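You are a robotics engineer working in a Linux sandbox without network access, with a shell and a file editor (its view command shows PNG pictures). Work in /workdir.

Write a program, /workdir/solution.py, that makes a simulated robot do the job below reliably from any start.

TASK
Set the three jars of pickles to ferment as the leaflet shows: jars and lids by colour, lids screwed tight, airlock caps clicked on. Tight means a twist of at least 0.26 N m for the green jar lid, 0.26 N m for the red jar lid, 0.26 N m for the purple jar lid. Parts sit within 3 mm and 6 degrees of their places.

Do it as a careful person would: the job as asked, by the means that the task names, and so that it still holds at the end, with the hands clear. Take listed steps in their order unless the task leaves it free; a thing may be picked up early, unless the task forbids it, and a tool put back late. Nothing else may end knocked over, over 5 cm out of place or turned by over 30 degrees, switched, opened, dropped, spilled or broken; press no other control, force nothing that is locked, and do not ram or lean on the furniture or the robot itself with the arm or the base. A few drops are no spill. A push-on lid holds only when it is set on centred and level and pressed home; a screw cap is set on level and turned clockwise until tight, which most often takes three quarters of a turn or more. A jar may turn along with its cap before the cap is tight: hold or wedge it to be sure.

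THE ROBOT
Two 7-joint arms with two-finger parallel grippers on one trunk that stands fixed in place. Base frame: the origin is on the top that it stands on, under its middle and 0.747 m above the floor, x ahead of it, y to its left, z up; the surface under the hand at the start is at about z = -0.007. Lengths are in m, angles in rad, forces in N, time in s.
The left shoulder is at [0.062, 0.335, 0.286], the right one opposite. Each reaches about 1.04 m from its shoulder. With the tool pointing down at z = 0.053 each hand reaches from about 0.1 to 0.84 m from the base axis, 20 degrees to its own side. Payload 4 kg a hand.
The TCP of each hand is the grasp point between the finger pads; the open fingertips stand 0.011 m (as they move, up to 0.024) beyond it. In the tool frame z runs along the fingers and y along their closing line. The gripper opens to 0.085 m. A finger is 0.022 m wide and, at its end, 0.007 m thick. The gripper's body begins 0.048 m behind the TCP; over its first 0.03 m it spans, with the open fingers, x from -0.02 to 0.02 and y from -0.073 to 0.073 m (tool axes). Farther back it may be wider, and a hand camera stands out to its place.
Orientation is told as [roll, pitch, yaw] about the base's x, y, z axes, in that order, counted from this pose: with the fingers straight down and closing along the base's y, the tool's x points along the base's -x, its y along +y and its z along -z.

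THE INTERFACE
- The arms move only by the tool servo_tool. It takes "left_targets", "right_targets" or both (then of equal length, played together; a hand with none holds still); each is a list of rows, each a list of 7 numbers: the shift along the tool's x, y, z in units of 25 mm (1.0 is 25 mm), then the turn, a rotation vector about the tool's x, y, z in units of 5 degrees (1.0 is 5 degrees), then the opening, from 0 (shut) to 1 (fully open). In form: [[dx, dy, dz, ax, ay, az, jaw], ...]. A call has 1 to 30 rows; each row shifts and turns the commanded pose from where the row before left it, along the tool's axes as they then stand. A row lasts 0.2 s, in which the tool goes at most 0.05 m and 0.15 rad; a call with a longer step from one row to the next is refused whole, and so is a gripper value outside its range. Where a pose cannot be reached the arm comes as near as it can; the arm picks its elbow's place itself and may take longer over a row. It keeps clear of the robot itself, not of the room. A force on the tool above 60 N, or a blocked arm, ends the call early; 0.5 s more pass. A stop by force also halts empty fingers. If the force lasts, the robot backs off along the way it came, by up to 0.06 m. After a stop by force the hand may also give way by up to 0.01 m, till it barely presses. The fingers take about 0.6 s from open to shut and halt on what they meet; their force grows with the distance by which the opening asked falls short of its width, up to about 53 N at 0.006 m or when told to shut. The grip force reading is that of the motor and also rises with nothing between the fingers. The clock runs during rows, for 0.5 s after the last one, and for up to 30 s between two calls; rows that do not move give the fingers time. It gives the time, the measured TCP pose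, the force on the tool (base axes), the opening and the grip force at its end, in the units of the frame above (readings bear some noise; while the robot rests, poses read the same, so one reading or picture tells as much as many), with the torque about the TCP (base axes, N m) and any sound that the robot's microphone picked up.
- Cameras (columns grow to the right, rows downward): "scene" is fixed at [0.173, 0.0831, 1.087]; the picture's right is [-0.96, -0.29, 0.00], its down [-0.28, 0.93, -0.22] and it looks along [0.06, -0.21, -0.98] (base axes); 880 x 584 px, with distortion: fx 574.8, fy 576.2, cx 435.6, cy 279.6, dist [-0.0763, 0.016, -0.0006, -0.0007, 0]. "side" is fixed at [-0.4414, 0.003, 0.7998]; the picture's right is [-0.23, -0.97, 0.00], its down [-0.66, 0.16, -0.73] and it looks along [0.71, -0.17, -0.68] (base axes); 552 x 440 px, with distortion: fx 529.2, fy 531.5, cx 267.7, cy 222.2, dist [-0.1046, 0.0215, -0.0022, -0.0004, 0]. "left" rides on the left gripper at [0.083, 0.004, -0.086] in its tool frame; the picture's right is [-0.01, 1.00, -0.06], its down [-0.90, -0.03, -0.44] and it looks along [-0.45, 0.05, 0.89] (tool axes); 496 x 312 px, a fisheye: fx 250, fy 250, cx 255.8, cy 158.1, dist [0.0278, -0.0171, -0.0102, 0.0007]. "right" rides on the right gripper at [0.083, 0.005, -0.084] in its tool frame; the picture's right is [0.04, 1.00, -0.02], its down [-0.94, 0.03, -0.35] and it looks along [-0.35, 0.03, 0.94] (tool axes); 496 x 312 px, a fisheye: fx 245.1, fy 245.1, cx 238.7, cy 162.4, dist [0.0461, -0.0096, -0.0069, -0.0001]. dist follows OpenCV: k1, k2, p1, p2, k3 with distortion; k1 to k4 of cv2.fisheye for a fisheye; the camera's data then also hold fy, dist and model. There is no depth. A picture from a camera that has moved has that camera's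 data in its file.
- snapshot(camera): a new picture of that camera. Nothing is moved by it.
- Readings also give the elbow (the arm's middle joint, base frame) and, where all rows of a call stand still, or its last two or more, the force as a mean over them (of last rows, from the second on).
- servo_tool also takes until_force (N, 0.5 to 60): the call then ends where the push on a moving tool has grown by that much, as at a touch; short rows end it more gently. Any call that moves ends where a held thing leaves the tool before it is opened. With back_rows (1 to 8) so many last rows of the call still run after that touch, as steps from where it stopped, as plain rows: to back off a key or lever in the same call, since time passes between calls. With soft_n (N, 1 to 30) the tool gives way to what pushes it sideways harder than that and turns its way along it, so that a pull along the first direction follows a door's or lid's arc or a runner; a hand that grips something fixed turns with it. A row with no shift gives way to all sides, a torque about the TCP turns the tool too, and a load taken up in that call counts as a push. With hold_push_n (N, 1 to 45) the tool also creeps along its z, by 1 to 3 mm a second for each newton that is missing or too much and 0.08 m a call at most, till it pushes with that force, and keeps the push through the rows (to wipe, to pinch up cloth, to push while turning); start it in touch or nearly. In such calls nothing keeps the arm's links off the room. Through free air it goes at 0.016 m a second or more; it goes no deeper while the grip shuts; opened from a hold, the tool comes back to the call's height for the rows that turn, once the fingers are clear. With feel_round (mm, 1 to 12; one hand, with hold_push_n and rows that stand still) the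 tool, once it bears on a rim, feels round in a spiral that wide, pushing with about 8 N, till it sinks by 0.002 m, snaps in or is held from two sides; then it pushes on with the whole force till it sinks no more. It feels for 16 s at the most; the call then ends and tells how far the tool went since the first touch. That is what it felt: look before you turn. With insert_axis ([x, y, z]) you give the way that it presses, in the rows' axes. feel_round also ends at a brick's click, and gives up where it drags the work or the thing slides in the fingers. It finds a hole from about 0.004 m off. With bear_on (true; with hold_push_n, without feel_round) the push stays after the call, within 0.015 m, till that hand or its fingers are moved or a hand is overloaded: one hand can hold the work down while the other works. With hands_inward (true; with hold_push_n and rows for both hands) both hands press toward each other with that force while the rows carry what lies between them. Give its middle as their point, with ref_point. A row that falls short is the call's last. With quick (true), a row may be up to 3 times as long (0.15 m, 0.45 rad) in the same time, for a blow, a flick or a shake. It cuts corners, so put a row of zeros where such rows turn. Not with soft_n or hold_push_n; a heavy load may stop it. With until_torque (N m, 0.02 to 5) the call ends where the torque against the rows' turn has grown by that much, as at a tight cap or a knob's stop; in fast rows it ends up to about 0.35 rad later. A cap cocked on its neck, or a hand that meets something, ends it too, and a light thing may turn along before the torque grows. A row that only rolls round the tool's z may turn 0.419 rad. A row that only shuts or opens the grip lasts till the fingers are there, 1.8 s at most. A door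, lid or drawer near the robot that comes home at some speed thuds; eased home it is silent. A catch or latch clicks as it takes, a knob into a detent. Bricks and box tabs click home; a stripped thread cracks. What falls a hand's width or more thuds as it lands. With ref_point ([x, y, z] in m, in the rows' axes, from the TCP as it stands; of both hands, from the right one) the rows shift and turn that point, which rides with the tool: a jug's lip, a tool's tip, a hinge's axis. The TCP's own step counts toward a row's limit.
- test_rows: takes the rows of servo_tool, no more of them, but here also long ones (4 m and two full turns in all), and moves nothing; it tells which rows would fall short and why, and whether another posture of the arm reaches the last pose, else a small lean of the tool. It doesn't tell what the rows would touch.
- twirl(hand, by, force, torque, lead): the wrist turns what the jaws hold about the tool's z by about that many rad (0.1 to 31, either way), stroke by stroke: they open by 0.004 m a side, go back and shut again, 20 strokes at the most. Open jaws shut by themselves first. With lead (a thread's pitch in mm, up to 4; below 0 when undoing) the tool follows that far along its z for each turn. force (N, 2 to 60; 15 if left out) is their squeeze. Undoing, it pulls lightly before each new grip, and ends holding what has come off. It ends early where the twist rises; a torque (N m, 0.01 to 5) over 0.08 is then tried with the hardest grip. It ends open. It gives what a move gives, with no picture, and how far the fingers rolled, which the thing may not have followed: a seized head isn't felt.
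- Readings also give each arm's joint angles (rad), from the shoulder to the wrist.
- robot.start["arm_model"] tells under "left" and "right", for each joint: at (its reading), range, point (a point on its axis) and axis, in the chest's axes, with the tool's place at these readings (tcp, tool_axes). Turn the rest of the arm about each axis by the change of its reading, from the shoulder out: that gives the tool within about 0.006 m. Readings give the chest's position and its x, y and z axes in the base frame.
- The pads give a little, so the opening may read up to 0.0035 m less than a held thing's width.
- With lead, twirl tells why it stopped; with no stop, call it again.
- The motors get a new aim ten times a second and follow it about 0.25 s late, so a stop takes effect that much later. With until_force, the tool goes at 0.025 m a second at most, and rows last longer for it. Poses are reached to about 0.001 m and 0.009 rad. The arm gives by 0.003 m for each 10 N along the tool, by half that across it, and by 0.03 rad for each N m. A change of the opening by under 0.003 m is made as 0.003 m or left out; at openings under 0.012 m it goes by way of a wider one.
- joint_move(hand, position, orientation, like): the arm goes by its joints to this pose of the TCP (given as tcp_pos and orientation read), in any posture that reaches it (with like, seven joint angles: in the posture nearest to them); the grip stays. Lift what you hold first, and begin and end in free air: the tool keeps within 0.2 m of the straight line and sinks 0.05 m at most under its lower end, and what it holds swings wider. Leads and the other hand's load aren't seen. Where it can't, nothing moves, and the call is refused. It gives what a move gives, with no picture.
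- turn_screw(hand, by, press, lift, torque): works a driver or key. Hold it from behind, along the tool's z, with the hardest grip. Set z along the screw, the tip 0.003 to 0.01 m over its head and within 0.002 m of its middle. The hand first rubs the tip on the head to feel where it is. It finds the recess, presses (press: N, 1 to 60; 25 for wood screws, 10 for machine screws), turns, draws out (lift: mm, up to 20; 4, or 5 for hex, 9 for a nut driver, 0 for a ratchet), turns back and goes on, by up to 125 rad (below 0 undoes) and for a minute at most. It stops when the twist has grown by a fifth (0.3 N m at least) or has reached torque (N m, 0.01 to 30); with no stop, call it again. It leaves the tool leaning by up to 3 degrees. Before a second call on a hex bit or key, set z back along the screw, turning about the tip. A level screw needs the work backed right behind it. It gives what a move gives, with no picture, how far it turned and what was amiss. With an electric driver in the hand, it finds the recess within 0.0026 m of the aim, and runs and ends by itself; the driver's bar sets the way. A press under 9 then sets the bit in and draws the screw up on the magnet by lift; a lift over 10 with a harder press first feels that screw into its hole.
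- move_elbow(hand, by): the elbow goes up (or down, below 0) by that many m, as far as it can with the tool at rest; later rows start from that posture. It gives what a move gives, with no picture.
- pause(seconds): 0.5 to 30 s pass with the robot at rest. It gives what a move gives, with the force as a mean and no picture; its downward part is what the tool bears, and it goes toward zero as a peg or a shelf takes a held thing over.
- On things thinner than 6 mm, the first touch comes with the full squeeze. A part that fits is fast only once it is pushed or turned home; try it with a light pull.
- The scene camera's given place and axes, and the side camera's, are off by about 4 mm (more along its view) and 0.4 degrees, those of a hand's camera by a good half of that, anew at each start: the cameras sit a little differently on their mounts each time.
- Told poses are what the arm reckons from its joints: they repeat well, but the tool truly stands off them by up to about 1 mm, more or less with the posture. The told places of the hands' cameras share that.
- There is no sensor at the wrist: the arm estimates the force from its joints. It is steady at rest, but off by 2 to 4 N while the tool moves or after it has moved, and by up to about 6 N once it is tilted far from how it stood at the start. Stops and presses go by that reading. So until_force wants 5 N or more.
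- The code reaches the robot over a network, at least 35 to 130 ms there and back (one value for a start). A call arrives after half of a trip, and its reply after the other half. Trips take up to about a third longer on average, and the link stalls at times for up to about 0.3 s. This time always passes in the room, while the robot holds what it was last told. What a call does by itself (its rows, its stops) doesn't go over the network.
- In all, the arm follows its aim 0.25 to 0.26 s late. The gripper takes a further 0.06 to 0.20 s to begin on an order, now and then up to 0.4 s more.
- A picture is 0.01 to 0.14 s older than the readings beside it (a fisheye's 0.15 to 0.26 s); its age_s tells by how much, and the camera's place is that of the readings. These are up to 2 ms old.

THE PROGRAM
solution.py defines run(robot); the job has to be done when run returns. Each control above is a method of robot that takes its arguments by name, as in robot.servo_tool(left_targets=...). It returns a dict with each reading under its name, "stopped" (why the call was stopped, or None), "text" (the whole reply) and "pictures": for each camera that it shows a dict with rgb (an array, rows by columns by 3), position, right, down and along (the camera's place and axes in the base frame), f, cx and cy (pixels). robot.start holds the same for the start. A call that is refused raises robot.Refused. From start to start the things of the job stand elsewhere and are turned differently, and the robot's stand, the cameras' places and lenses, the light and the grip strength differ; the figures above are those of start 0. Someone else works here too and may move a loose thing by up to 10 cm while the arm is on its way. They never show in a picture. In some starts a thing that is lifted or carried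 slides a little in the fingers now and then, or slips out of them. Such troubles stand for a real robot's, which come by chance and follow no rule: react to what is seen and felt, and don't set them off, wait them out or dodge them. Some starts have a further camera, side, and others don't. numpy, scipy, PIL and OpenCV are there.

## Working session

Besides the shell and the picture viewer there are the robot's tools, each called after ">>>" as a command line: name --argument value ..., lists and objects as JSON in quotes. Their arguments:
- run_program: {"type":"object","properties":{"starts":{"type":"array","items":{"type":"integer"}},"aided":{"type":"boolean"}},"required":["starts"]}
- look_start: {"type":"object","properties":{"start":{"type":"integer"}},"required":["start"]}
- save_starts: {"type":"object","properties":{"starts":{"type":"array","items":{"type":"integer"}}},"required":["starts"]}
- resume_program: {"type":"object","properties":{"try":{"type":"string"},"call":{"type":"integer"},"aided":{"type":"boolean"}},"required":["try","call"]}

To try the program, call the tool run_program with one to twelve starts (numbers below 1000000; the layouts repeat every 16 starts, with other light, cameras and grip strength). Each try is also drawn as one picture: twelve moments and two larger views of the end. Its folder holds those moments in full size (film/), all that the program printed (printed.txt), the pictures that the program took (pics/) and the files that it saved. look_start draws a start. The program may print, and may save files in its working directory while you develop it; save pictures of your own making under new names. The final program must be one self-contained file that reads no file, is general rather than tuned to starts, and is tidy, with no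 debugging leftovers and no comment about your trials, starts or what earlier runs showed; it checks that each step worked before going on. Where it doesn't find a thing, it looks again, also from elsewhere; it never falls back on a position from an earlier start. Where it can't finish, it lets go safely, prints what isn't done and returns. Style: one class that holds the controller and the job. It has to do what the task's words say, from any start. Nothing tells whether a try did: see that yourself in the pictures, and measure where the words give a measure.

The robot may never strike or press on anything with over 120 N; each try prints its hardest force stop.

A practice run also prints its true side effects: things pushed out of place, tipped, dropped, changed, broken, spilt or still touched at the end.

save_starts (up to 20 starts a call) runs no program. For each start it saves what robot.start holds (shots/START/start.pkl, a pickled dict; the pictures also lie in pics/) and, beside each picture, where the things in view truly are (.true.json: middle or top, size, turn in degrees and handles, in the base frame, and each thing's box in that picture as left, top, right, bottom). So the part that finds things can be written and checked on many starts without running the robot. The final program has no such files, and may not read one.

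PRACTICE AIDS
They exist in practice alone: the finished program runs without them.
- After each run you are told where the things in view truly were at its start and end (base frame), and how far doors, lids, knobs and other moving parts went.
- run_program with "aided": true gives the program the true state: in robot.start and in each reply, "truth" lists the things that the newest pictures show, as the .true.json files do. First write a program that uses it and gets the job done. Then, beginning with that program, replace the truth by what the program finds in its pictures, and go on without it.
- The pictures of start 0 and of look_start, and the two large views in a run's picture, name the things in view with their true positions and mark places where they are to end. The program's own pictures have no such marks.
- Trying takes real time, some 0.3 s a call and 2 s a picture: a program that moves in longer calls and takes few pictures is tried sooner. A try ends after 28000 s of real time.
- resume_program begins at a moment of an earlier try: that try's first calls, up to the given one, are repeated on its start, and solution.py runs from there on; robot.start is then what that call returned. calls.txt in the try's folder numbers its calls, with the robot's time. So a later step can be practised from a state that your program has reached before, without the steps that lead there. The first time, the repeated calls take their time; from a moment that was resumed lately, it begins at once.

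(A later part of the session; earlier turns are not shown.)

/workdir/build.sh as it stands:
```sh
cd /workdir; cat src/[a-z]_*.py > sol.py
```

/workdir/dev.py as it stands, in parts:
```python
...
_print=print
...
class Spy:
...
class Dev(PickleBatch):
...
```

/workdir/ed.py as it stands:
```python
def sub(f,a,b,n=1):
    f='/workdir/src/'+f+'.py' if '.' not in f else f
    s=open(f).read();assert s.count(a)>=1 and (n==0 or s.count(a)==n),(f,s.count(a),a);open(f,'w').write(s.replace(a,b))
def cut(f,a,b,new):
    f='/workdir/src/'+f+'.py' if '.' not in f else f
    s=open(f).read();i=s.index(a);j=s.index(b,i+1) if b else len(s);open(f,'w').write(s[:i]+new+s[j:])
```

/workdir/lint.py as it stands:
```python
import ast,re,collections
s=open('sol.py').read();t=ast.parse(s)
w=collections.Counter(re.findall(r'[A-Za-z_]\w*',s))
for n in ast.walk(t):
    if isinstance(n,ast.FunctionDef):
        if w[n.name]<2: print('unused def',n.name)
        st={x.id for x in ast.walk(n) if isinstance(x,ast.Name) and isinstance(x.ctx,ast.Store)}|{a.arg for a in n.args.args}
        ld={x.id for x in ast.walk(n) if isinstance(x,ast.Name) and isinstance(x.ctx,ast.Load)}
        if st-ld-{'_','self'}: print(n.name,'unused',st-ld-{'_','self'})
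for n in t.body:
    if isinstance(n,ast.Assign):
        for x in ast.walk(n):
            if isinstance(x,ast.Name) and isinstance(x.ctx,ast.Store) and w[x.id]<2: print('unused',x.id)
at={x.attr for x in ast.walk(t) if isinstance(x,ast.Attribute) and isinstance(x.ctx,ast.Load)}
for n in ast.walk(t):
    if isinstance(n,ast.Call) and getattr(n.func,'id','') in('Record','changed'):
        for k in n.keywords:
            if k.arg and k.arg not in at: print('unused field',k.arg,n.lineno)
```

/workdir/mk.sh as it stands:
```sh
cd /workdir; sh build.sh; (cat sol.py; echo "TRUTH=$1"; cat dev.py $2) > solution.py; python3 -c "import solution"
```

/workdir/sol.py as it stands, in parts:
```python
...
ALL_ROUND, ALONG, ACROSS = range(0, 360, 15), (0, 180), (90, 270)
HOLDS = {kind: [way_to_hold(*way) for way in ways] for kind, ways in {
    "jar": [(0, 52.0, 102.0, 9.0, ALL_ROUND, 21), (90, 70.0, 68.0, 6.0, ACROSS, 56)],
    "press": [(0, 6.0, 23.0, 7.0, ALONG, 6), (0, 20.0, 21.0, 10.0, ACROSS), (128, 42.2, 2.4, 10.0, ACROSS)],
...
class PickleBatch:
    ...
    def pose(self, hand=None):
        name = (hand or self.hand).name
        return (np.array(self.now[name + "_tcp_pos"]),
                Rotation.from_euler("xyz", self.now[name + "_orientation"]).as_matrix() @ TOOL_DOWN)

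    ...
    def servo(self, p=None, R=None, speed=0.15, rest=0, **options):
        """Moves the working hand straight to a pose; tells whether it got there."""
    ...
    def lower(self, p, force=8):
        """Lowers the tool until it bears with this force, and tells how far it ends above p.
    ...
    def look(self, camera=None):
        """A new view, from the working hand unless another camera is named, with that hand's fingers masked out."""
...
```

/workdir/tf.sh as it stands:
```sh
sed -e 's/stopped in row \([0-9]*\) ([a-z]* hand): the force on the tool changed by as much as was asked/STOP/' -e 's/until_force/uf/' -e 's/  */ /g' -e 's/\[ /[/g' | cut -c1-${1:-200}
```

```bash
cd /workdir && python3 - <<'EOF'
from ed import *
sub('f_plan','(90, 70.0, 68.0, 6.0, ACROSS, 56)','(90, 70.0, 64.0, 6.0, ACROSS, 56)')
EOF
sh build.sh; python3 lint.py | grep -v _outline; awk 'length>120' sol.py; cp sol.py solution.py; cp -r src src_bak5; grep -B8 "getting ready" runs/019_start61/trace.txt | sh tf.sh 220; ls runs/019_start61; cat sum.sh
```

```text
unused def run
unused def __init__
 267 t525.1 servo r [540.3 -405.8 44.4] F [0.7 -0.3 -1.1] w65.3 uf=8 STOP
 short 10.9 put_down
!! setting the jar down: the spot is not free
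 268 t526.5 servo r [541.2 -406. 43.7] F [-0.1 -0.2 -1.2] w65.3 uf=8 STOP
 269 t527.8 servo r [541.4 -405.7 43.6] F [0.1 -0.7 -1.5] w65.3 uf=8 STOP
 short 47.1 empty_hand
 270 t529.0 servo r [540.4 -405.6 43.2] F [0.7 -0.3 0.9] w80.0
 271 t531.1 servo r [586.6 -378.6 97.3] F [1.7 -1.9 0.5] w80.0 right hand out of reach, approached as far as the arm can: row 6 (row 6: joint 6 at its end (1 is at the shoulder); short by 0.011 m and 0.0 rad)
!! getting ready: the hand did not get there
calls.txt
film
film.png
log.pkl
pics
printed.txt
solution.py
trace.txt
for d in runs/$1; do echo "== $d"; grep -h 'PICK\|short.*insert\|feel_round\|!!\|SLID' $d/trace.txt | grep -v ': done\|no route (0.018' | sed -e 's/PICK \([a-z]*\) .*\(left\|right\).*\(direct\|DETOUR\)/\n\1 \2 \3:/' -e 's/ *short \(.*\) insert/\1/' -e 's/.*feel_round.*touch: \(\[[^]]*\]\).*/FEEL\1/' -e 's/ *\(SLID [^]]*\][^]]*\]\).*/\1/' -e 's/  */ /g' -e 's/0\.00\([0-9]\)\([0-9]\)/\1.\2/g' | tr '\n' ' ' | sed -e 's/  \([a-z]* \(left\|right\)\)/\n\1/g' | grep 'FEEL\|SLID\|!!' | cut -c1-330; done
```

>>> run_program --starts '[100,101,102,103,104,105,106,107,108,109,110,111]'

```text
start 100: the program ran to its end; ended at 1283 s after 739 calls; force stops 0; side effects: none; picture: runs/020_start100/film.png
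truly, at the start (base frame, m): cucumber pickle jar middle [0.232, 0.063, 0.05], turned -22.0 degrees; pickle press middle [0.077, -0.212, 0.009], turned 95.0 degrees; airlock middle [0.558, -0.439, 0.023], turned 12.0 degrees; pepper pickle jar middle [0.343, 0.039, 0.05], turned -19.0 degrees; pickle press middle [0.118, 0.067, 0.009], turned 177.0 degrees; airlock middle [0.593, -0.506, 0.023], turned 53.0 degrees; cabbage pickle jar middle [0.243, -0.118, 0.05], turned 126.0 degrees; pickle press middle [0.157, -0.203, 0.009], turned -58.0 degrees; airlock middle [0.781, -0.453, 0.023], turned 125.0 degrees; green jar lid middle [0.416, -0.4, 0.009], turned 40.0 degrees; airlock cap middle [0.611, -0.27, 0.0], turned -51.0 degrees; red jar lid middle [0.352, -0.274, 0.009], turned -50.0 degrees; airlock cap middle [0.642, -0.319, 0.0], turned -66.0 degrees; purple jar lid middle [0.437, -0.495, 0.009], turned 79.0 degrees; airlock cap middle [0.799, -0.371, 0.0], turned 175.0 degrees; pickle batch leaflet middle [0.666, -0.053, 0.12], turned -30.0 degrees
truly, at the end (base frame, m): cucumber pickle jar middle [0.355, -0.072, 0.059], turned -48.0 degrees; pickle press middle [0.503, -0.217, 0.097], turned -48.0 degrees; airlock middle [0.43, -0.144, 0.144], turned 72.0 degrees; pepper pickle jar middle [0.43, -0.144, 0.059], turned -134.0 degrees; pickle press middle [0.431, -0.144, 0.097], turned 136.0 degrees; airlock middle [0.355, -0.073, 0.144], turned 97.0 degrees; cabbage pickle jar middle [0.502, -0.216, 0.059], turned 43.0 degrees; pickle press middle [0.355, -0.072, 0.097], turned 130.0 degrees; airlock middle [0.503, -0.216, 0.144], turned -130.0 degrees; green jar lid middle [0.355, -0.072, 0.115], turned 28.0 degrees; airlock cap middle [0.43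, -0.144, 0.17], turned -59.0 degrees; red jar lid middle [0.43, -0.144, 0.115], turned -29.0 degrees; airlock cap middle [0.355, -0.073, 0.17], turned -29.0 degrees; purple jar lid middle [0.502, -0.216, 0.115], turned 20.0 degrees; airlock cap middle [0.503, -0.216, 0.17], turned 166.0 degrees
green jar: done
red jar: done
purple jar: done

start 101: the program ran to its end; ended at 1223 s after 717 calls; force stops 0; side effects: none; picture: runs/020_start101/film.png
truly, at the start (base frame, m): cucumber pickle jar middle [0.142, 0.028, 0.044], turned 5.0 degrees; pickle press middle [0.604, -0.081, 0.004], turned 70.0 degrees; airlock middle [0.671, -0.006, 0.018], turned -172.0 degrees; pepper pickle jar middle [0.255, 0.113, 0.044], turned 25.0 degrees; pickle press middle [0.607, 0.009, 0.004], turned -89.0 degrees; airlock middle [0.829, 0.006, 0.018], turned -166.0 degrees; cabbage pickle jar middle [0.109, -0.081, 0.044], turned 119.0 degrees; pickle press middle [0.432, -0.067, 0.004], turned -20.0 degrees; airlock middle [0.867, -0.068, 0.018], turned 115.0 degrees; green jar lid middle [0.47, -0.142, 0.005], turned -3.0 degrees; airlock cap middle [0.691, 0.179, -0.004], turned -57.0 degrees; red jar lid middle [0.373, -0.19, 0.005], turned 10.0 degrees; airlock cap middle [0.759, 0.186, -0.004], turned 20.0 degrees; purple jar lid middle [0.78, -0.055, 0.005], turned -78.0 degrees; airlock cap middle [0.832, 0.157, -0.004], turned -166.0 degrees; pickle batch leaflet middle [0.584, 0.338, 0.131], turned 11.0 degrees
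truly, at the end (base frame, m): cucumber pickle jar middle [0.355, 0.074, 0.052], turned 4.0 degrees; pickle press middle [0.355, 0.074, 0.089], turned -177.0 degrees; airlock middle [0.355, 0.074, 0.134], turned -127.0 degrees; pepper pickle jar middle [0.453, 0.085, 0.052], turned 4.0 degrees; pickle press middle [0.55, 0.095, 0.089], turned -175.0 degrees; airlock middle [0.453, 0.085, 0.134], turned -76.0 degrees; cabbage pickle jar middle [0.551, 0.095, 0.052], turned -175.0 degrees; pickle press middle [0.453, 0.084, 0.089], turned 4.0 degrees; airlock middle [0.55, 0.095, 0.134], turned -155.0 degrees; green jar lid middle [0.355, 0.074, 0.105], turned 175.0 degrees; airlock cap middle [0.355, 0.074, 0.158], turned -129.0 degrees; red jar lid middle [0.453, 0.085, 0.105], turned 143.0 degrees; airlock cap middle [0.453, 0.085, 0.158], turned -39.0 degrees; purple jar lid middle [0.551, 0.095, 0.105], turned 102.0 degrees; airlock cap middle [0.55, 0.095, 0.158], turned -159.0 degrees
green jar, cap: the fingers did not close on it
green jar: done
red jar: done
purple jar: done

start 102: the program ran to its end; ended at 1089 s after 679 calls; force stops 0; side effects: none; picture: runs/020_start102/film.png
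truly, at the start (base frame, m): cucumber pickle jar middle [0.159, 0.019, 0.042], turned 55.0 degrees; pickle press middle [0.26, -0.185, 0.004], turned 60.0 degrees; airlock middle [0.637, -0.037, 0.023], turned -120.0 degrees; pepper pickle jar middle [0.102, 0.204, 0.042], turned 170.0 degrees; pickle press middle [0.692, -0.208, 0.004], turned 130.0 degrees; airlock middle [0.694, -0.047, 0.023], turned -60.0 degrees; cabbage pickle jar middle [0.235, 0.203, 0.042], turned -62.0 degrees; pickle press middle [0.545, -0.059, 0.004], turned -175.0 degrees; airlock middle [0.79, -0.005, 0.017], turned -175.0 degrees; green jar lid middle [0.427, -0.109, 0.005], turned -89.0 degrees; airlock cap middle [0.636, 0.083, -0.003], turned 164.0 degrees; red jar lid middle [0.325, 0.2, 0.005], turned -64.0 degrees; airlock cap middle [0.64, 0.028, -0.003], turned -16.0 degrees; purple jar lid middle [0.545, -0.227, 0.005], turned 73.0 degrees; airlock cap middle [0.846, 0.087, -0.003], turned -161.0 degrees; pickle batch leaflet middle [0.668, 0.241, 0.12], turned -5.0 degrees
truly, at the end (base frame, m): cucumber pickle jar middle [0.329, 0.04, 0.05], turned -7.0 degrees; pickle press middle [0.423, 0.029, 0.085], turned 175.0 degrees; airlock middle [0.33, 0.041, 0.127], turned -118.0 degrees; pepper pickle jar middle [0.423, 0.029, 0.05], turned 174.0 degrees; pickle press middle [0.33, 0.041, 0.085], turned 173.0 degrees; airlock middle [0.423, 0.029, 0.127], turned -60.0 degrees; cabbage pickle jar middle [0.516, 0.02, 0.05], turned -98.0 degrees; pickle press middle [0.516, 0.02, 0.085], turned 172.0 degrees; airlock middle [0.516, 0.02, 0.127], turned -85.0 degrees; green jar lid middle [0.329, 0.04, 0.101], turned -41.0 degrees; airlock cap middle [0.423, 0.029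, 0.151], turned 129.0 degrees; red jar lid middle [0.423, 0.029, 0.101], turned 166.0 degrees; airlock cap middle [0.33, 0.041, 0.151], turned 11.0 degrees; purple jar lid middle [0.516, 0.02, 0.101], turned 103.0 degrees; airlock cap middle [0.516, 0.02, 0.151], turned 54.0 degrees
green jar: done
red jar: done
purple jar: done

start 103: the program ran to its end; ended at 1024 s after 648 calls; force stops 0; side effects: none; picture: runs/020_start103/film.png
truly, at the start (base frame, m): cucumber pickle jar middle [0.191, -0.064, 0.05], turned -118.0 degrees; pickle press middle [0.166, 0.064, 0.009], turned 42.0 degrees; airlock middle [0.483, -0.31, 0.023], turned -104.0 degrees; pepper pickle jar middle [0.27, 0.357, 0.05], turned -41.0 degrees; pickle press middle [0.418, -0.246, 0.009], turned 52.0 degrees; airlock middle [0.565, -0.38, 0.023], turned -112.0 degrees; cabbage pickle jar middle [0.339, 0.189, 0.05], turned 128.0 degrees; pickle press middle [0.547, -0.096, 0.009], turned -45.0 degrees; airlock middle [0.641, -0.257, 0.023], turned 137.0 degrees; green jar lid middle [0.364, -0.326, 0.009], turned 24.0 degrees; airlock cap middle [0.625, -0.108, 0.001], turned -139.0 degrees; red jar lid middle [0.195, -0.151, 0.009], turned 90.0 degrees; airlock cap middle [0.57, -0.166, 0.001], turned 172.0 degrees; purple jar lid middle [0.45, -0.401, 0.009], turned -95.0 degrees; airlock cap middle [0.698, -0.284, 0.001], turned -70.0 degrees; airlock stand middle [0.599, -0.299, 0.005], turned -47.0 degrees
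truly, at the end (base frame, m): cucumber pickle jar middle [0.298, 0.003, 0.058], turned -130.0 degrees; pickle press middle [0.377, -0.059, 0.096], turned -42.0 degrees; airlock middle [0.298, 0.003, 0.142], turned -3.0 degrees; pepper pickle jar middle [0.377, -0.059, 0.058], turned -41.0 degrees; pickle press middle [0.298, 0.003, 0.096], turned 139.0 degrees; airlock middle [0.377, -0.06, 0.142], turned -55.0 degrees; cabbage pickle jar middle [0.457, -0.121, 0.058], turned 141.0 degrees; pickle press middle [0.457, -0.121, 0.096], turned -41.0 degrees; airlock middle [0.457, -0.122, 0.142], turned -178.0 degrees; green jar lid middle [0.298, 0.003, 0.113], turned -60.0 degrees; airlock cap middle [0.457, -0.122, 0.167], turned -83.0 degrees; red jar lid middle [0.377, -0.059, 0.113], turned -10.0 degrees; airlock cap middle [0.377, -0.06, 0.169], turned -173.0 degrees; purple jar lid middle [0.457, -0.121, 0.113], turned -104.0 degrees; airlock cap middle [0.298, 0.003, 0.167], turned -23.0 degrees
green jar: done
red jar: done
purple jar: done

start 104: the program ran to its end; ended at 1209 s after 693 calls; force stops 0; side effects: none; picture: runs/020_start104/film.png
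truly, at the start (base frame, m): cucumber pickle jar middle [0.47, 0.118, 0.043], turned -30.0 degrees; pickle press middle [0.284, -0.323, 0.005], turned -153.0 degrees; airlock middle [0.601, -0.267, 0.005], turned -41.0 degrees; pepper pickle jar middle [0.268, -0.188, 0.043], turned 31.0 degrees; pickle press middle [0.142, -0.056, 0.005], turned -134.0 degrees; airlock middle [0.564, -0.418, 0.005], turned -36.0 degrees; cabbage pickle jar middle [0.078, 0.07, 0.043], turned 59.0 degrees; pickle press middle [0.397, -0.437, 0.005], turned -166.0 degrees; airlock middle [0.7, -0.457, 0.005], turned -127.0 degrees; green jar lid middle [0.402, -0.277, 0.005], turned -20.0 degrees; airlock cap middle [0.659, -0.217, -0.003], turned -179.0 degrees; red jar lid middle [0.531, -0.474, 0.005], turned -19.0 degrees; airlock cap middle [0.721, -0.353, -0.003], turned -10.0 degrees; purple jar lid middle [0.506, -0.368, 0.005], turned -137.0 degrees; airlock cap middle [0.739, -0.498, -0.003], turned 135.0 degrees; airlock stand middle [0.611, -0.365, 0.001], turned -40.0 degrees
truly, at the end (base frame, m): cucumber pickle jar middle [0.349, -0.089, 0.051], turned -44.0 degrees; pickle press middle [0.492, -0.216, 0.086], turned -34.0 degrees; pepper pickle jar middle [0.42, -0.153, 0.051], turned -44.0 degrees; pickle press middle [0.42, -0.153, 0.086], turned 137.0 degrees; airlock middle [0.349, -0.088, 0.129], turned 55.0 degrees; cabbage pickle jar middle [0.491, -0.216, 0.051], turned -41.0 degrees; pickle press middle [0.348, -0.088, 0.086], turned -45.0 degrees; airlock middle [0.491, -0.216, 0.129], turned -56.0 degrees; green jar lid middle [0.349, -0.089, 0.102], turned -158.0 degrees; airlock cap middle [0.42, -0.153, 0.153], turned -116.0 degrees; red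 jar lid middle [0.42, -0.153, 0.102], turned -125.0 degrees; airlock cap middle [0.349, -0.088, 0.153], turned 64.0 degrees; purple jar lid middle [0.491, -0.216, 0.102], turned 163.0 degrees; airlock cap middle [0.491, -0.216, 0.153], turned -132.0 degrees
green jar: done
red jar: done
purple jar: done

start 105: the program ran to its end; ended at 1170 s after 665 calls; force stops 0; side effects: none; picture: runs/020_start105/film.png
truly, at the start (base frame, m): cucumber pickle jar middle [0.101, 0.034, 0.051], turned -151.0 degrees; pickle press middle [0.218, 0.022, 0.012], turned -152.0 degrees; airlock middle [0.711, 0.019, 0.031], turned -66.0 degrees; pepper pickle jar middle [0.206, 0.205, 0.051], turned 121.0 degrees; pickle press middle [0.196, -0.141, 0.012], turned -179.0 degrees; airlock middle [0.819, 0.061, 0.025], turned 36.0 degrees; cabbage pickle jar middle [0.35, -0.066, 0.051], turned -45.0 degrees; pickle press middle [0.655, 0.145, 0.012], turned -7.0 degrees; airlock middle [0.743, 0.097, 0.025], turned 72.0 degrees; green jar lid middle [0.536, -0.075, 0.012], turned 170.0 degrees; airlock cap middle [0.554, 0.154, 0.004], turned -58.0 degrees; red jar lid middle [0.637, -0.191, 0.012], turned 123.0 degrees; airlock cap middle [0.759, 0.182, 0.004], turned 51.0 degrees; purple jar lid middle [0.608, -0.067, 0.012], turned -30.0 degrees; airlock cap middle [0.839, 0.201, 0.004], turned 168.0 degrees; pickle batch leaflet middle [0.592, 0.348, 0.134], turned 4.0 degrees
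truly, at the end (base frame, m): cucumber pickle jar middle [0.362, 0.07, 0.059], turned -178.0 degrees; pickle press middle [0.363, 0.071, 0.095], turned -178.0 degrees; airlock middle [0.362, 0.071, 0.139], turned -65.0 degrees; pepper pickle jar middle [0.458, 0.075, 0.059], turned -177.0 degrees; pickle press middle [0.458, 0.076, 0.095], turned -167.0 degrees; airlock middle [0.557, 0.082, 0.139], turned -24.0 degrees; cabbage pickle jar middle [0.557, 0.082, 0.059], turned -177.0 degrees; pickle press middle [0.557, 0.082, 0.095], turned 3.0 degrees; airlock middle [0.458, 0.075, 0.139], turned -3.0 degrees; green jar lid middle [0.362, 0.07, 0.111], turned 42.0 degrees; airlock cap middle [0.557, 0.082, 0.163], turned -46.0 degrees; red jar lid middle [0.458, 0.075, 0.111], turned 116.0 degrees; airlock cap middle [0.362, 0.071, 0.163], turned 4.0 degrees; purple jar lid middle [0.557, 0.082, 0.111], turned -52.0 degrees; airlock cap middle [0.458, 0.075, 0.163], turned -176.0 degrees
green jar: done
red jar: done
purple jar: done

start 106: the program ran to its end; ended at 1141 s after 688 calls; force stops 0; side effects: none; picture: runs/020_start106/film.png
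truly, at the start (base frame, m): cucumber pickle jar middle [0.129, 0.045, 0.046], turned 80.0 degrees; pickle press middle [0.195, -0.142, 0.008], turned -142.0 degrees; airlock middle [0.489, -0.371, 0.027], turned -162.0 degrees; pepper pickle jar middle [0.344, 0.048, 0.046], turned -19.0 degrees; pickle press middle [0.386, -0.314, 0.008], turned -62.0 degrees; airlock middle [0.532, -0.411, 0.027], turned 73.0 degrees; cabbage pickle jar middle [0.051, -0.176, 0.046], turned -87.0 degrees; pickle press middle [0.286, -0.192, 0.008], turned 2.0 degrees; airlock middle [0.605, -0.413, 0.021], turned 131.0 degrees; green jar lid middle [0.38, -0.396, 0.008], turned 59.0 degrees; airlock cap middle [0.552, -0.233, 0.0], turned -124.0 degrees; red jar lid middle [0.222, -0.259, 0.008], turned -47.0 degrees; airlock cap middle [0.579, -0.331, 0.0], turned 13.0 degrees; purple jar lid middle [0.399, -0.508, 0.008], turned -131.0 degrees; airlock cap middle [0.667, -0.396, 0.0], turned 14.0 degrees; pickle batch leaflet middle [0.695, -0.13, 0.137], turned -42.0 degrees
truly, at the end (base frame, m): cucumber pickle jar middle [0.295, -0.111, 0.054], turned 44.0 degrees; pickle press middle [0.295, -0.111, 0.09], turned -45.0 degrees; airlock middle [0.366, -0.174, 0.133], turned -162.0 degrees; pepper pickle jar middle [0.365, -0.175, 0.054], turned -45.0 degrees; pickle press middle [0.366, -0.175, 0.09], turned -46.0 degrees; airlock middle [0.436, -0.239, 0.133], turned 73.0 degrees; cabbage pickle jar middle [0.436, -0.239, 0.054], turned 45.0 degrees; pickle press middle [0.436, -0.239, 0.09], turned -40.0 degrees; airlock middle [0.295, -0.111, 0.133], turned -154.0 degrees; green jar lid middle [0.295, -0.111, 0.106], turned 96.0 degrees; airlock cap middle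 [0.436, -0.239, 0.157], turned -72.0 degrees; red jar lid middle [0.365, -0.175, 0.106], turned -130.0 degrees; airlock cap middle [0.366, -0.174, 0.157], turned 77.0 degrees; purple jar lid middle [0.436, -0.239, 0.106], turned -122.0 degrees; airlock cap middle [0.295, -0.111, 0.157], turned 63.0 degrees
green jar: done
red jar: done
purple jar: done

start 107: the program ran to its end; ended at 1184 s after 711 calls; force stops 0; side effects: none; picture: runs/020_start107/film.png
truly, at the start (base frame, m): cucumber pickle jar middle [0.073, 0.174, 0.048], turned -28.0 degrees; pickle press middle [0.202, -0.121, 0.009], turned 70.0 degrees; airlock middle [0.469, -0.241, 0.023], turned -158.0 degrees; pepper pickle jar middle [0.378, 0.056, 0.048], turned -65.0 degrees; pickle press middle [0.455, -0.008, 0.009], turned -156.0 degrees; airlock middle [0.597, -0.332, 0.029], turned 99.0 degrees; cabbage pickle jar middle [0.32, 0.199, 0.048], turned 31.0 degrees; pickle press middle [0.43, -0.414, 0.009], turned 55.0 degrees; airlock middle [0.647, -0.316, 0.023], turned 111.0 degrees; green jar lid middle [0.418, -0.281, 0.01], turned -47.0 degrees; airlock cap middle [0.479, -0.342, 0.002], turned -37.0 degrees; red jar lid middle [0.261, -0.353, 0.01], turned -24.0 degrees; airlock cap middle [0.601, -0.209, 0.002], turned -70.0 degrees; purple jar lid middle [0.281, -0.157, 0.01], turned -50.0 degrees; airlock cap middle [0.761, -0.358, 0.002], turned -123.0 degrees; airlock stand middle [0.597, -0.332, 0.006], turned -63.0 degrees
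truly, at the end (base frame, m): cucumber pickle jar middle [0.315, -0.016, 0.056], turned 45.0 degrees; pickle press middle [0.384, -0.082, 0.091], turned 134.0 degrees; airlock middle [0.315, -0.015, 0.135], turned -158.0 degrees; pepper pickle jar middle [0.384, -0.082, 0.056], turned -135.0 degrees; pickle press middle [0.452, -0.147, 0.091], turned 134.0 degrees; airlock middle [0.453, -0.148, 0.135], turned 159.0 degrees; cabbage pickle jar middle [0.452, -0.148, 0.056], turned 44.0 degrees; pickle press middle [0.315, -0.015, 0.091], turned 135.0 degrees; airlock middle [0.384, -0.081, 0.135], turned -159.0 degrees; green jar lid middle [0.315, -0.016, 0.107], turned -164.0 degrees; airlock cap middle [0.315, -0.015, 0.159], turned 17.0 degrees; red jar lid middle [0.384, -0.082, 0.107], turned -22.0 degrees; airlock cap middle [0.384, -0.081, 0.159], turned -29.0 degrees; purple jar lid middle [0.452, -0.148, 0.107], turned -78.0 degrees; airlock cap middle [0.453, -0.148, 0.159], turned -59.0 degrees
purple jar, cap: the fingers did not close on it
green jar: done
red jar: done
purple jar: done

start 108: the program ran to its end; ended at 1311 s after 755 calls; force stops 0; side effects: none; picture: runs/020_start108/film.png
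truly, at the start (base frame, m): cucumber pickle jar middle [0.177, -0.085, 0.045], turned -57.0 degrees; pickle press middle [0.203, -0.336, 0.006], turned 23.0 degrees; airlock middle [0.496, -0.358, 0.025], turned 69.0 degrees; pepper pickle jar middle [0.123, 0.168, 0.045], turned -137.0 degrees; pickle press middle [0.351, -0.46, 0.006], turned -170.0 degrees; airlock middle [0.545, -0.392, 0.025], turned -103.0 degrees; cabbage pickle jar middle [0.434, 0.036, 0.045], turned -9.0 degrees; pickle press middle [0.45, -0.426, 0.006], turned -3.0 degrees; airlock middle [0.559, -0.572, 0.019], turned 147.0 degrees; green jar lid middle [0.247, -0.2, 0.006], turned -14.0 degrees; airlock cap middle [0.621, -0.261, -0.002], turned 63.0 degrees; red jar lid middle [0.319, -0.243, 0.006], turned 17.0 degrees; airlock cap middle [0.574, -0.313, -0.002], turned 118.0 degrees; purple jar lid middle [0.327, -0.343, 0.006], turned -44.0 degrees; airlock cap middle [0.768, -0.402, -0.002], turned -149.0 degrees; airlock stand middle [0.545, -0.392, 0.002], turned -35.0 degrees
truly, at the end (base frame, m): cucumber pickle jar middle [0.294, -0.089, 0.053], turned -47.0 degrees; pickle press middle [0.434, -0.225, 0.089], turned 135.0 degrees; airlock middle [0.364, -0.157, 0.133], turned 54.0 degrees; pepper pickle jar middle [0.364, -0.157, 0.053], turned 136.0 degrees; pickle press middle [0.293, -0.089, 0.089], turned -46.0 degrees; airlock middle [0.433, -0.225, 0.133], turned -102.0 degrees; cabbage pickle jar middle [0.434, -0.225, 0.053], turned -45.0 degrees; airlock middle [0.294, -0.089, 0.133], turned -78.0 degrees; green jar lid middle [0.294, -0.089, 0.105], turned 127.0 degrees; airlock cap middle [0.364, -0.157, 0.157], turned 106.0 degrees; red jar lid middle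 [0.364, -0.157, 0.105], turned 145.0 degrees; airlock cap middle [0.294, -0.089, 0.157], turned 166.0 degrees; purple jar lid middle [0.434, -0.225, 0.105], turned 144.0 degrees; airlock cap middle [0.433, -0.225, 0.157], turned -104.0 degrees
purple jar, press: the fingers did not close on it
green jar: done
red jar: done
purple jar: done

start 109: the program ran to its end; ended at 1206 s after 749 calls; force stops 0; side effects: none; picture: runs/020_start109/film.png
truly, at the start (base frame, m): cucumber pickle jar middle [0.075, 0.207, 0.049], turned -48.0 degrees; pickle press middle [0.116, -0.141, 0.01], turned 131.0 degrees; airlock middle [0.409, -0.321, 0.023], turned -125.0 degrees; pepper pickle jar middle [0.209, 0.175, 0.049], turned -19.0 degrees; pickle press middle [0.203, -0.374, 0.01], turned -110.0 degrees; airlock middle [0.535, -0.246, 0.023], turned 62.0 degrees; cabbage pickle jar middle [0.132, 0.087, 0.049], turned 122.0 degrees; pickle press middle [0.365, -0.215, 0.01], turned 8.0 degrees; airlock middle [0.469, -0.351, 0.023], turned 1.0 degrees; green jar lid middle [0.25, -0.075, 0.01], turned -40.0 degrees; airlock cap middle [0.492, -0.157, 0.002], turned -35.0 degrees; red jar lid middle [0.289, 0.108, 0.01], turned -101.0 degrees; airlock cap middle [0.56, -0.208, 0.002], turned -38.0 degrees; purple jar lid middle [0.243, -0.257, 0.01], turned 9.0 degrees; airlock cap middle [0.64, -0.368, 0.002], turned -22.0 degrees; pickle batch leaflet middle [0.61, 0.002, 0.12], turned -58.0 degrees
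truly, at the end (base frame, m): cucumber pickle jar middle [0.266, 0.014, 0.056], turned -132.0 degrees; pickle press middle [0.339, -0.051, 0.092], turned 137.0 degrees; airlock middle [0.266, 0.014, 0.136], turned -125.0 degrees; pepper pickle jar middle [0.338, -0.05, 0.056], turned 46.0 degrees; pickle press middle [0.411, -0.113, 0.092], turned 139.0 degrees; airlock middle [0.411, -0.114, 0.136], turned 151.0 degrees; cabbage pickle jar middle [0.411, -0.113, 0.056], turned 48.0 degrees; pickle press middle [0.266, 0.014, 0.092], turned -41.0 degrees; airlock middle [0.339, -0.051, 0.136], turned 61.0 degrees; green jar lid middle [0.266, 0.014, 0.108], turned -1.0 degrees; airlock cap middle [0.411, -0.114, 0.16], turned -26.0 degrees; red jar lid middle [0.338, -0.05, 0.108], turned 131.0 degrees; airlock cap middle [0.339, -0.051, 0.16], turned 19.0 degrees; purple jar lid middle [0.411, -0.113, 0.108], turned -27.0 degrees; airlock cap middle [0.266, 0.014, 0.16], turned 79.0 degrees
red jar, press: the fingers did not close on it
green jar: done
red jar: done
purple jar: done

start 110: the program ran to its end; ended at 1436 s after 870 calls; force stops 0; side effects: none; picture: runs/020_start110/film.png
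truly, at the start (base frame, m): cucumber pickle jar middle [0.128, -0.009, 0.049], turned 9.0 degrees; pickle press middle [0.313, -0.145, 0.008], turned 173.0 degrees; airlock middle [0.683, 0.051, 0.028], turned -93.0 degrees; pepper pickle jar middle [0.219, 0.155, 0.049], turned 153.0 degrees; pickle press middle [0.1, -0.118, 0.008], turned 3.0 degrees; airlock middle [0.764, -0.014, 0.022], turned -50.0 degrees; cabbage pickle jar middle [0.054, 0.101, 0.049], turned -86.0 degrees; pickle press middle [0.199, -0.004, 0.008], turned -178.0 degrees; airlock middle [0.608, 0.043, 0.022], turned 47.0 degrees; green jar lid middle [0.544, -0.071, 0.009], turned 16.0 degrees; airlock cap middle [0.527, 0.155, 0.0], turned 36.0 degrees; red jar lid middle [0.626, -0.159, 0.009], turned -108.0 degrees; airlock cap middle [0.649, 0.198, 0.0], turned 37.0 degrees; purple jar lid middle [0.346, -0.057, 0.009], turned 56.0 degrees; airlock cap middle [0.762, 0.117, 0.0], turned 56.0 degrees; pickle batch leaflet middle [0.535, 0.336, 0.128], turned 0.0 degrees
truly, at the end (base frame, m): cucumber pickle jar middle [0.279, 0.057, 0.057], turned -2.0 degrees; pickle press middle [0.278, 0.057, 0.095], turned 178.0 degrees; airlock middle [0.378, 0.058, 0.14], turned 132.0 degrees; pepper pickle jar middle [0.379, 0.058, 0.057], turned 178.0 degrees; pickle press middle [0.379, 0.058, 0.095], turned -1.0 degrees; airlock middle [0.479, 0.058, 0.14], turned 11.0 degrees; cabbage pickle jar middle [0.479, 0.058, 0.057], turned 1.0 degrees; pickle press middle [0.478, 0.058, 0.095], turned 180.0 degrees; airlock middle [0.279, 0.057, 0.14], turned 77.0 degrees; green jar lid middle [0.279, 0.057, 0.112], turned 39.0 degrees; airlock cap middle [0.278, 0.057, 0.167], turned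 45.0 degrees; red jar lid middle [0.379, 0.058, 0.112], turned -30.0 degrees; airlock cap middle [0.378, 0.058, 0.165], turned -14.0 degrees; purple jar lid middle [0.479, 0.058, 0.112], turned -13.0 degrees; airlock cap middle [0.479, 0.058, 0.165], turned 76.0 degrees
purple jar, jar: stopped in row 2 (right hand): the held thing left the tool; the commanded pose is now the measured one
red jar, press: stopped (left hand): the held thing left the tool; the commanded pose is now the measured one
purple jar, lid: it is not where it was
green jar: done
red jar: done
purple jar: done

start 111: the program ran to its end; ended at 1214 s after 741 calls; force stops 0; side effects: none; picture: runs/020_start111/film.png
truly, at the start (base frame, m): cucumber pickle jar middle [0.26, 0.17, 0.04], turned 7.0 degrees; pickle press middle [0.231, -0.022, 0.003], turned -127.0 degrees; airlock middle [0.69, 0.04, 0.022], turned -171.0 degrees; pepper pickle jar middle [0.193, 0.071, 0.04], turned -131.0 degrees; pickle press middle [0.487, -0.081, 0.003], turned -26.0 degrees; airlock middle [0.747, 0.044, 0.022], turned -149.0 degrees; cabbage pickle jar middle [0.081, 0.068, 0.04], turned -87.0 degrees; pickle press middle [0.325, -0.029, 0.003], turned 58.0 degrees; airlock middle [0.797, -0.019, 0.016], turned 148.0 degrees; green jar lid middle [0.654, -0.067, 0.004], turned 4.0 degrees; airlock cap middle [0.686, 0.194, -0.004], turned -167.0 degrees; red jar lid middle [0.744, -0.114, 0.004], turned 11.0 degrees; airlock cap middle [0.706, 0.148, -0.004], turned -117.0 degrees; purple jar lid middle [0.64, 0.155, 0.004], turned -83.0 degrees; airlock cap middle [0.828, 0.176, -0.004], turned 4.0 degrees; pickle batch leaflet middle [0.647, 0.339, 0.13], turned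 5.0 degrees
truly, at the end (base frame, m): cucumber pickle jar middle [0.368, 0.082, 0.048], turned 1.0 degrees; pickle press middle [0.461, 0.09, 0.083], turned -178.0 degrees; airlock middle [0.368, 0.082, 0.124], turned -156.0 degrees; pepper pickle jar middle [0.46, 0.089, 0.048], turned -88.0 degrees; pickle press middle [0.368, 0.082, 0.083], turned -1.0 degrees; airlock middle [0.46, 0.089, 0.124], turned -175.0 degrees; cabbage pickle jar middle [0.553, 0.097, 0.048], turned -178.0 degrees; pickle press middle [0.553, 0.097, 0.083], turned 1.0 degrees; airlock middle [0.553, 0.097, 0.124], turned 160.0 degrees; green jar lid middle [0.368, 0.082, 0.098], turned -51.0 degrees; airlock cap middle [0.46, 0.089, 0.148], turned 140.0 degrees; red jar lid middle [0.46, 0.089, 0.098], turned -126.0 degrees; airlock cap middle [0.368, 0.082, 0.148], turned 170.0 degrees; purple jar lid middle [0.553, 0.097, 0.098], turned 163.0 degrees; airlock cap middle [0.553, 0.097, 0.148], turned 5.0 degrees
purple jar, airlock: stopped (left hand): the held thing left the tool; the commanded pose is now the measured one
green jar: done
red jar: done
purple jar: done
```

```bash
cd /workdir && ls runs/020_start103; tail -75 runs/020_start103/calls.txt | cut -c1-200 | grep -v "snapshot\|pause"; grep -h -i "snap" runs/01*/trace.txt | sed -e 's/.* w[0-9.]* //' -e 's/[-0-9.]\+/N/g' | sort | uniq -c | sort -rn | cut -c1-330 | head
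```

```text
calls.txt
film
film.png
pics
printed.txt
solution.py
574 934.7 s joint_move
577 936.7 s servo_tool
580 938.9 s servo_tool
581 942.0 s servo_tool
582 943.4 s servo_tool
585 945.2 s servo_tool
586 946.6 s servo_tool
589 949.4 s joint_move
590 951.5 s joint_move
593 953.8 s servo_tool
594 954.9 s servo_tool
597 957.0 s servo_tool
598 958.9 s servo_tool
599 960.1 s servo_tool
600 961.3 s servo_tool
601 962.2 s servo_tool
602 963.7 s joint_move
605 965.8 s servo_tool
606 967.2 s servo_tool
607 970.6 s servo_tool
608 973.0 s servo_tool
609 973.8 s servo_tool
610 975.5 s servo_tool
611 976.7 s joint_move
612 980.9 s joint_move
615 983.1 s servo_tool
618 985.4 s servo_tool
619 988.3 s servo_tool
620 989.7 s servo_tool
623 991.5 s servo_tool
624 992.9 s servo_tool
627 996.8 s joint_move
630 999.3 s servo_tool
631 1000.4 s servo_tool
634 1002.6 s servo_tool
635 1004.9 s servo_tool
636 1006.2 s servo_tool
637 1007.5 s servo_tool
638 1008.5 s servo_tool
639 1009.5 s joint_move
642 1011.6 s servo_tool
643 1013.0 s servo_tool
644 1016.6 s servo_tool
645 1019.1 s servo_tool
646 1019.9 s servo_tool
647 1020.6 s servo_tool
648 1023.8 s joint_move
     57 until_force=N heard: snap stopped in row N (right hand): the force on the tool changed by as much as was asked
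     23 until_force=N heard: snap stopped in row N (left hand): the force on the tool changed by as much as was asked
      2 hold_push_n=N feel_round=N the right tool went since the first touch: [N, N, N] heard: snap stopped in row N (right hand): it sank and bears again, or is held from two sides
      1 until_force=N heard: snap
```

```bash
cd /workdir && cat > x_t.py <<'EOF'

def run(robot):
    spy=Spy(robot);j=spy.job=Dev(spy)
    j.hand=h=min(j.hands,key=lambda h:j.pose(h)[0][2]);h.opening=.013
    def T():
        j.look();_print([(t['name'],t['centre'],t['tilt']) for t in VIEWS[-1]['truth'] if 'airlock' in t['name'] and abs(t['centre'][0]-.377)<.02])
    _print(robot.start['text']);p=j.pose()[0]
    j.servo(p+.03*Z,speed=.08);T()
    j.lower(p-.002*Z,46)
    j.servo(p+.03*Z,speed=.08);T()
    _print('\n'.join(TR))
EOF
sh mk.sh 0 x_t.py; grep -h -B2 -A3 "heard: snap" runs/015_start53/trace.txt runs/012_start39/trace.txt | sh tf.sh 130
```

```text
 LOAD cap [354.5 75.8 178.3] tilt[-0.1 -0.1] yaw-53.9 sc0.966 su0.93 se1.00 | err[0.5 0.8 0.3] tilt0 yaw-54.0
 947 t1702.2 servo l [354.8 75.9 190.4] F [0.8 1.7 -0.2] w34.9
 948 t1704.4 servo l [355.4 75.4 178.2] F [1.9 1. 1.4] w34.9 uf=8 heard: snap STOP
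 short 0.4 insert
 949 t1705.5 servo l [354.5 76. 178.3] F [1.2 0.4 0.1] w49.3
 950 t1706.5 servo l [354.8 75.8 204.6] F [1.5 0.1 -0.3] w49.3
--
 LOAD cap [452.6 85.7 177.8] tilt[0.1 0.1] yaw36.2 sc0.966 su0.98 se1.00 | err[-0.4 0.7 -0.2] tilt0 yaw-144.0
 980 t1743.6 servo l [447.4 84.9 192.6] F [1.3 2. -0.7] w34.9
 981 t1745.8 servo l [447.7 83.9 179.7] F [-1. 2.4 2. ] w34.9 uf=8 heard: snap STOP
 short 0.1 insert
 982 t1747.0 servo l [447.8 83.9 179.7] F [-0.7 2.4 1.4] w49.3
 983 t1748.0 servo l [440.9 82.7 203.8] F [1.6 0.9 0.4] w49.3
--
 1064 t1883.7 servo l [551.1 96.4 190.1] F [0. 0.4 0.1] w34.6
 1065 t1885.7 servo l [550.9 95.7 181.8] F [0.3 -0.2 -0.1] w34.6 uf=8 STOP
 1066 t1887.4 servo l [551.5 95.7 177.6] F [1.9 0.2 1.9] w34.6 uf=8 heard: snap STOP
 short 0.1 insert
 1067 t1888.5 servo l [550.7 96.5 177.3] F [0.9 0.8 -0.2] w49.3
 1068 t1889.5 servo l [550.8 96.6 203.5] F [0.4 1.2 -0.7] w49.3
--
 short 6.6 insert
 568 t967.8 servo r [297.3 1.8 187.6] F [1.9 1.7 6.1] w34.0 hold_push_n=10 feel_round=3 the right tool went since the first touch:
 569 t969.1 servo r [297.1 1.7 186.5] F [0.9 1.4 0.2] w34.0 uf=8 heard: snap STOP
 short 0.8 insert
 570 t970.3 servo r [295.7 0.7 186.7] F [-0.1 2.4 -0.1] w48.8
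 571 t971.2 servo r [295.4 0.4 213.1] F [0.1 1.2 -0.6] w48.8
--
 603 t1007.1 servo r [377.6 -57.9 188. ] F [-0.7 0.9 1. ] w35.2 uf=8 STOP
 short 2.1 insert
 604 t1009.0 servo r [377.4 -58.1 186.9] F [-0.5 1.7 1.1] w35.2 uf=18 heard: snap STOP
 605 t1010.7 servo r [377.7 -57.8 186.9] F [-1.4 2.1 0.9] w35.2 uf=18 STOP
 short 1.0 insert 18
 606 t1011.9 servo r [377.7 -57.8 186.8] F [-1.1 2.3 0. ] w49.5
--
 INSPECT cap [0.1 0.9 0. ]
 645 t1055.9 servo r [457.3 -121.6 212.3] F [-1.5 2.2 -1.3] w12.7
 646 t1059.5 servo r [458.3 -120.6 197.5] F [-0.9 0.2 1.7] w12.7 uf=32 heard: snap STOP
 647 t1061.9 servo r [458. -120.7 197.4] F [-0.5 0.4 4. ] w12.7 uf=32 STOP
 short 1.4 press_home 32
 648 t1062.7 servo r [457.3 -122.3 210.8] F [-1. 1.4 -1.3] w12.7
```

>>> resume_program --try "020_start103" --call 608 --aided true

```text
start 103: the program ran to its end; ended at 986 s after 8 calls; force stops 0; side effects: none; picture: runs/021_start103/film.png
truly, at the start (base frame, m): cucumber pickle jar middle [0.191, -0.064, 0.05], turned -118.0 degrees; pickle press middle [0.166, 0.064, 0.009], turned 42.0 degrees; airlock middle [0.483, -0.31, 0.023], turned -104.0 degrees; pepper pickle jar middle [0.27, 0.357, 0.05], turned -41.0 degrees; pickle press middle [0.418, -0.246, 0.009], turned 52.0 degrees; airlock middle [0.565, -0.38, 0.023], turned -112.0 degrees; cabbage pickle jar middle [0.339, 0.189, 0.05], turned 128.0 degrees; pickle press middle [0.547, -0.096, 0.009], turned -45.0 degrees; airlock middle [0.641, -0.257, 0.023], turned 137.0 degrees; green jar lid middle [0.364, -0.326, 0.009], turned 24.0 degrees; airlock cap middle [0.625, -0.108, 0.001], turned -139.0 degrees; red jar lid middle [0.195, -0.151, 0.009], turned 90.0 degrees; airlock cap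 middle [0.57, -0.166, 0.001], turned 172.0 degrees; purple jar lid middle [0.45, -0.401, 0.009], turned -95.0 degrees; airlock cap middle [0.698, -0.284, 0.001], turned -70.0 degrees; airlock stand middle [0.599, -0.299, 0.005], turned -47.0 degrees
truly, at the end (base frame, m): cucumber pickle jar middle [0.298, 0.003, 0.058], turned -130.0 degrees; pickle press middle [0.377, -0.059, 0.096], turned -42.0 degrees; airlock middle [0.298, 0.003, 0.142], turned -3.0 degrees; pepper pickle jar middle [0.377, -0.059, 0.058], turned -41.0 degrees; pickle press middle [0.298, 0.003, 0.096], turned 139.0 degrees; airlock middle [0.377, -0.059, 0.142], turned -55.0 degrees; cabbage pickle jar middle [0.457, -0.122, 0.058], turned 141.0 degrees; pickle press middle [0.457, -0.121, 0.096], turned -41.0 degrees; airlock middle [0.457, -0.122, 0.142], turned -178.0 degrees; green jar lid middle [0.298, 0.003, 0.113], turned -60.0 degrees; airlock cap middle [0.625, -0.108, 0.001], turned -139.0 degrees; red jar lid middle [0.377, -0.059, 0.113], turned -10.0 degrees; airlock cap middle [0.378, -0.059, 0.169], turned -173.0 degrees; purple jar lid middle [0.457, -0.122, 0.113], turned -104.0 degrees; airlock cap middle [0.298, 0.003, 0.167], turned -23.0 degrees; pickle batch leaflet middle [0.695, 0.02, 0.133], turned -38.0 degrees
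t: 973.0
left_tcp_pos: [0.1368, 0.3524, 0.4157]
left_orientation: [0.004, 0.0, -1.246]
left_wrist_force: [1.2, 0.1, 2.3]
left_wrist_torque: [0.2, 0.17, 0.1]
left_grip_width: 0.0851
left_grip_force: 0.0
left_joint angles: [-0.328, -0.562, -0.007, 1.864, -0.005, 1.836, -1.574]
left_elbow: [-0.1541, 0.2629, 0.6421]
right_tcp_pos: [0.3773, -0.0592, 0.1981]
right_orientation: [-0.005, -0.002, 2.356]
right_wrist_force: [-0.4, -1.8, 4.4]
right_wrist_torque: [0.14, -0.06, -0.16]
right_grip_width: 0.0128
right_grip_force: 0.2
right_joint angles: [0.733, 0.368, 0.042, 1.777, -0.021, 0.993, -1.468]
right_elbow: [0.176, -0.2331, 0.678]
right joints allow a turn about the tool's z of: [2.793, -5.76]
chest position: [0.0001, -0.0001, 0.2859]
chest axes: [[1.0, 0.0, 0.0], [0.0, 1.0, 0.0], [0.0, 0.0, 1.0]]
stopped in row 9 (right hand): the force on the tool changed by as much as was asked; the commanded pose now lies on the row's line, as far along as the tool got
[('airlock', [0.377, -0.06, 0.142], 0), ('airlock cap', [0.377, -0.06, 0.169], 0)]
[('airlock', [0.377, -0.059, 0.142], 0), ('airlock cap', [0.378, -0.059, 0.169], 0)]
  1 t974.0 servo r [377.  -59.3 227.4] F [ 0.  -1.7  0.4] w12.8
  4 t980.4 servo r [377.7 -59.4 198.3] F [-1.3 -1.1  4.3] w9.9 until_force=46 stopped in row 24 (right hand): the force on the tool changed by as much as was asked
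  5 t983.4 servo r [377.7 -58.7 198.3] F [-1.4 -0.6  4.3] w9.9 until_force=46 stopped in row 12 (right hand): the force on the tool changed by as much as was asked
    short 2.2 run 46
  6 t984.8 servo r [376.8 -60.3 227.3] F [-0.7 -0.6 -0.2] w13.2
```

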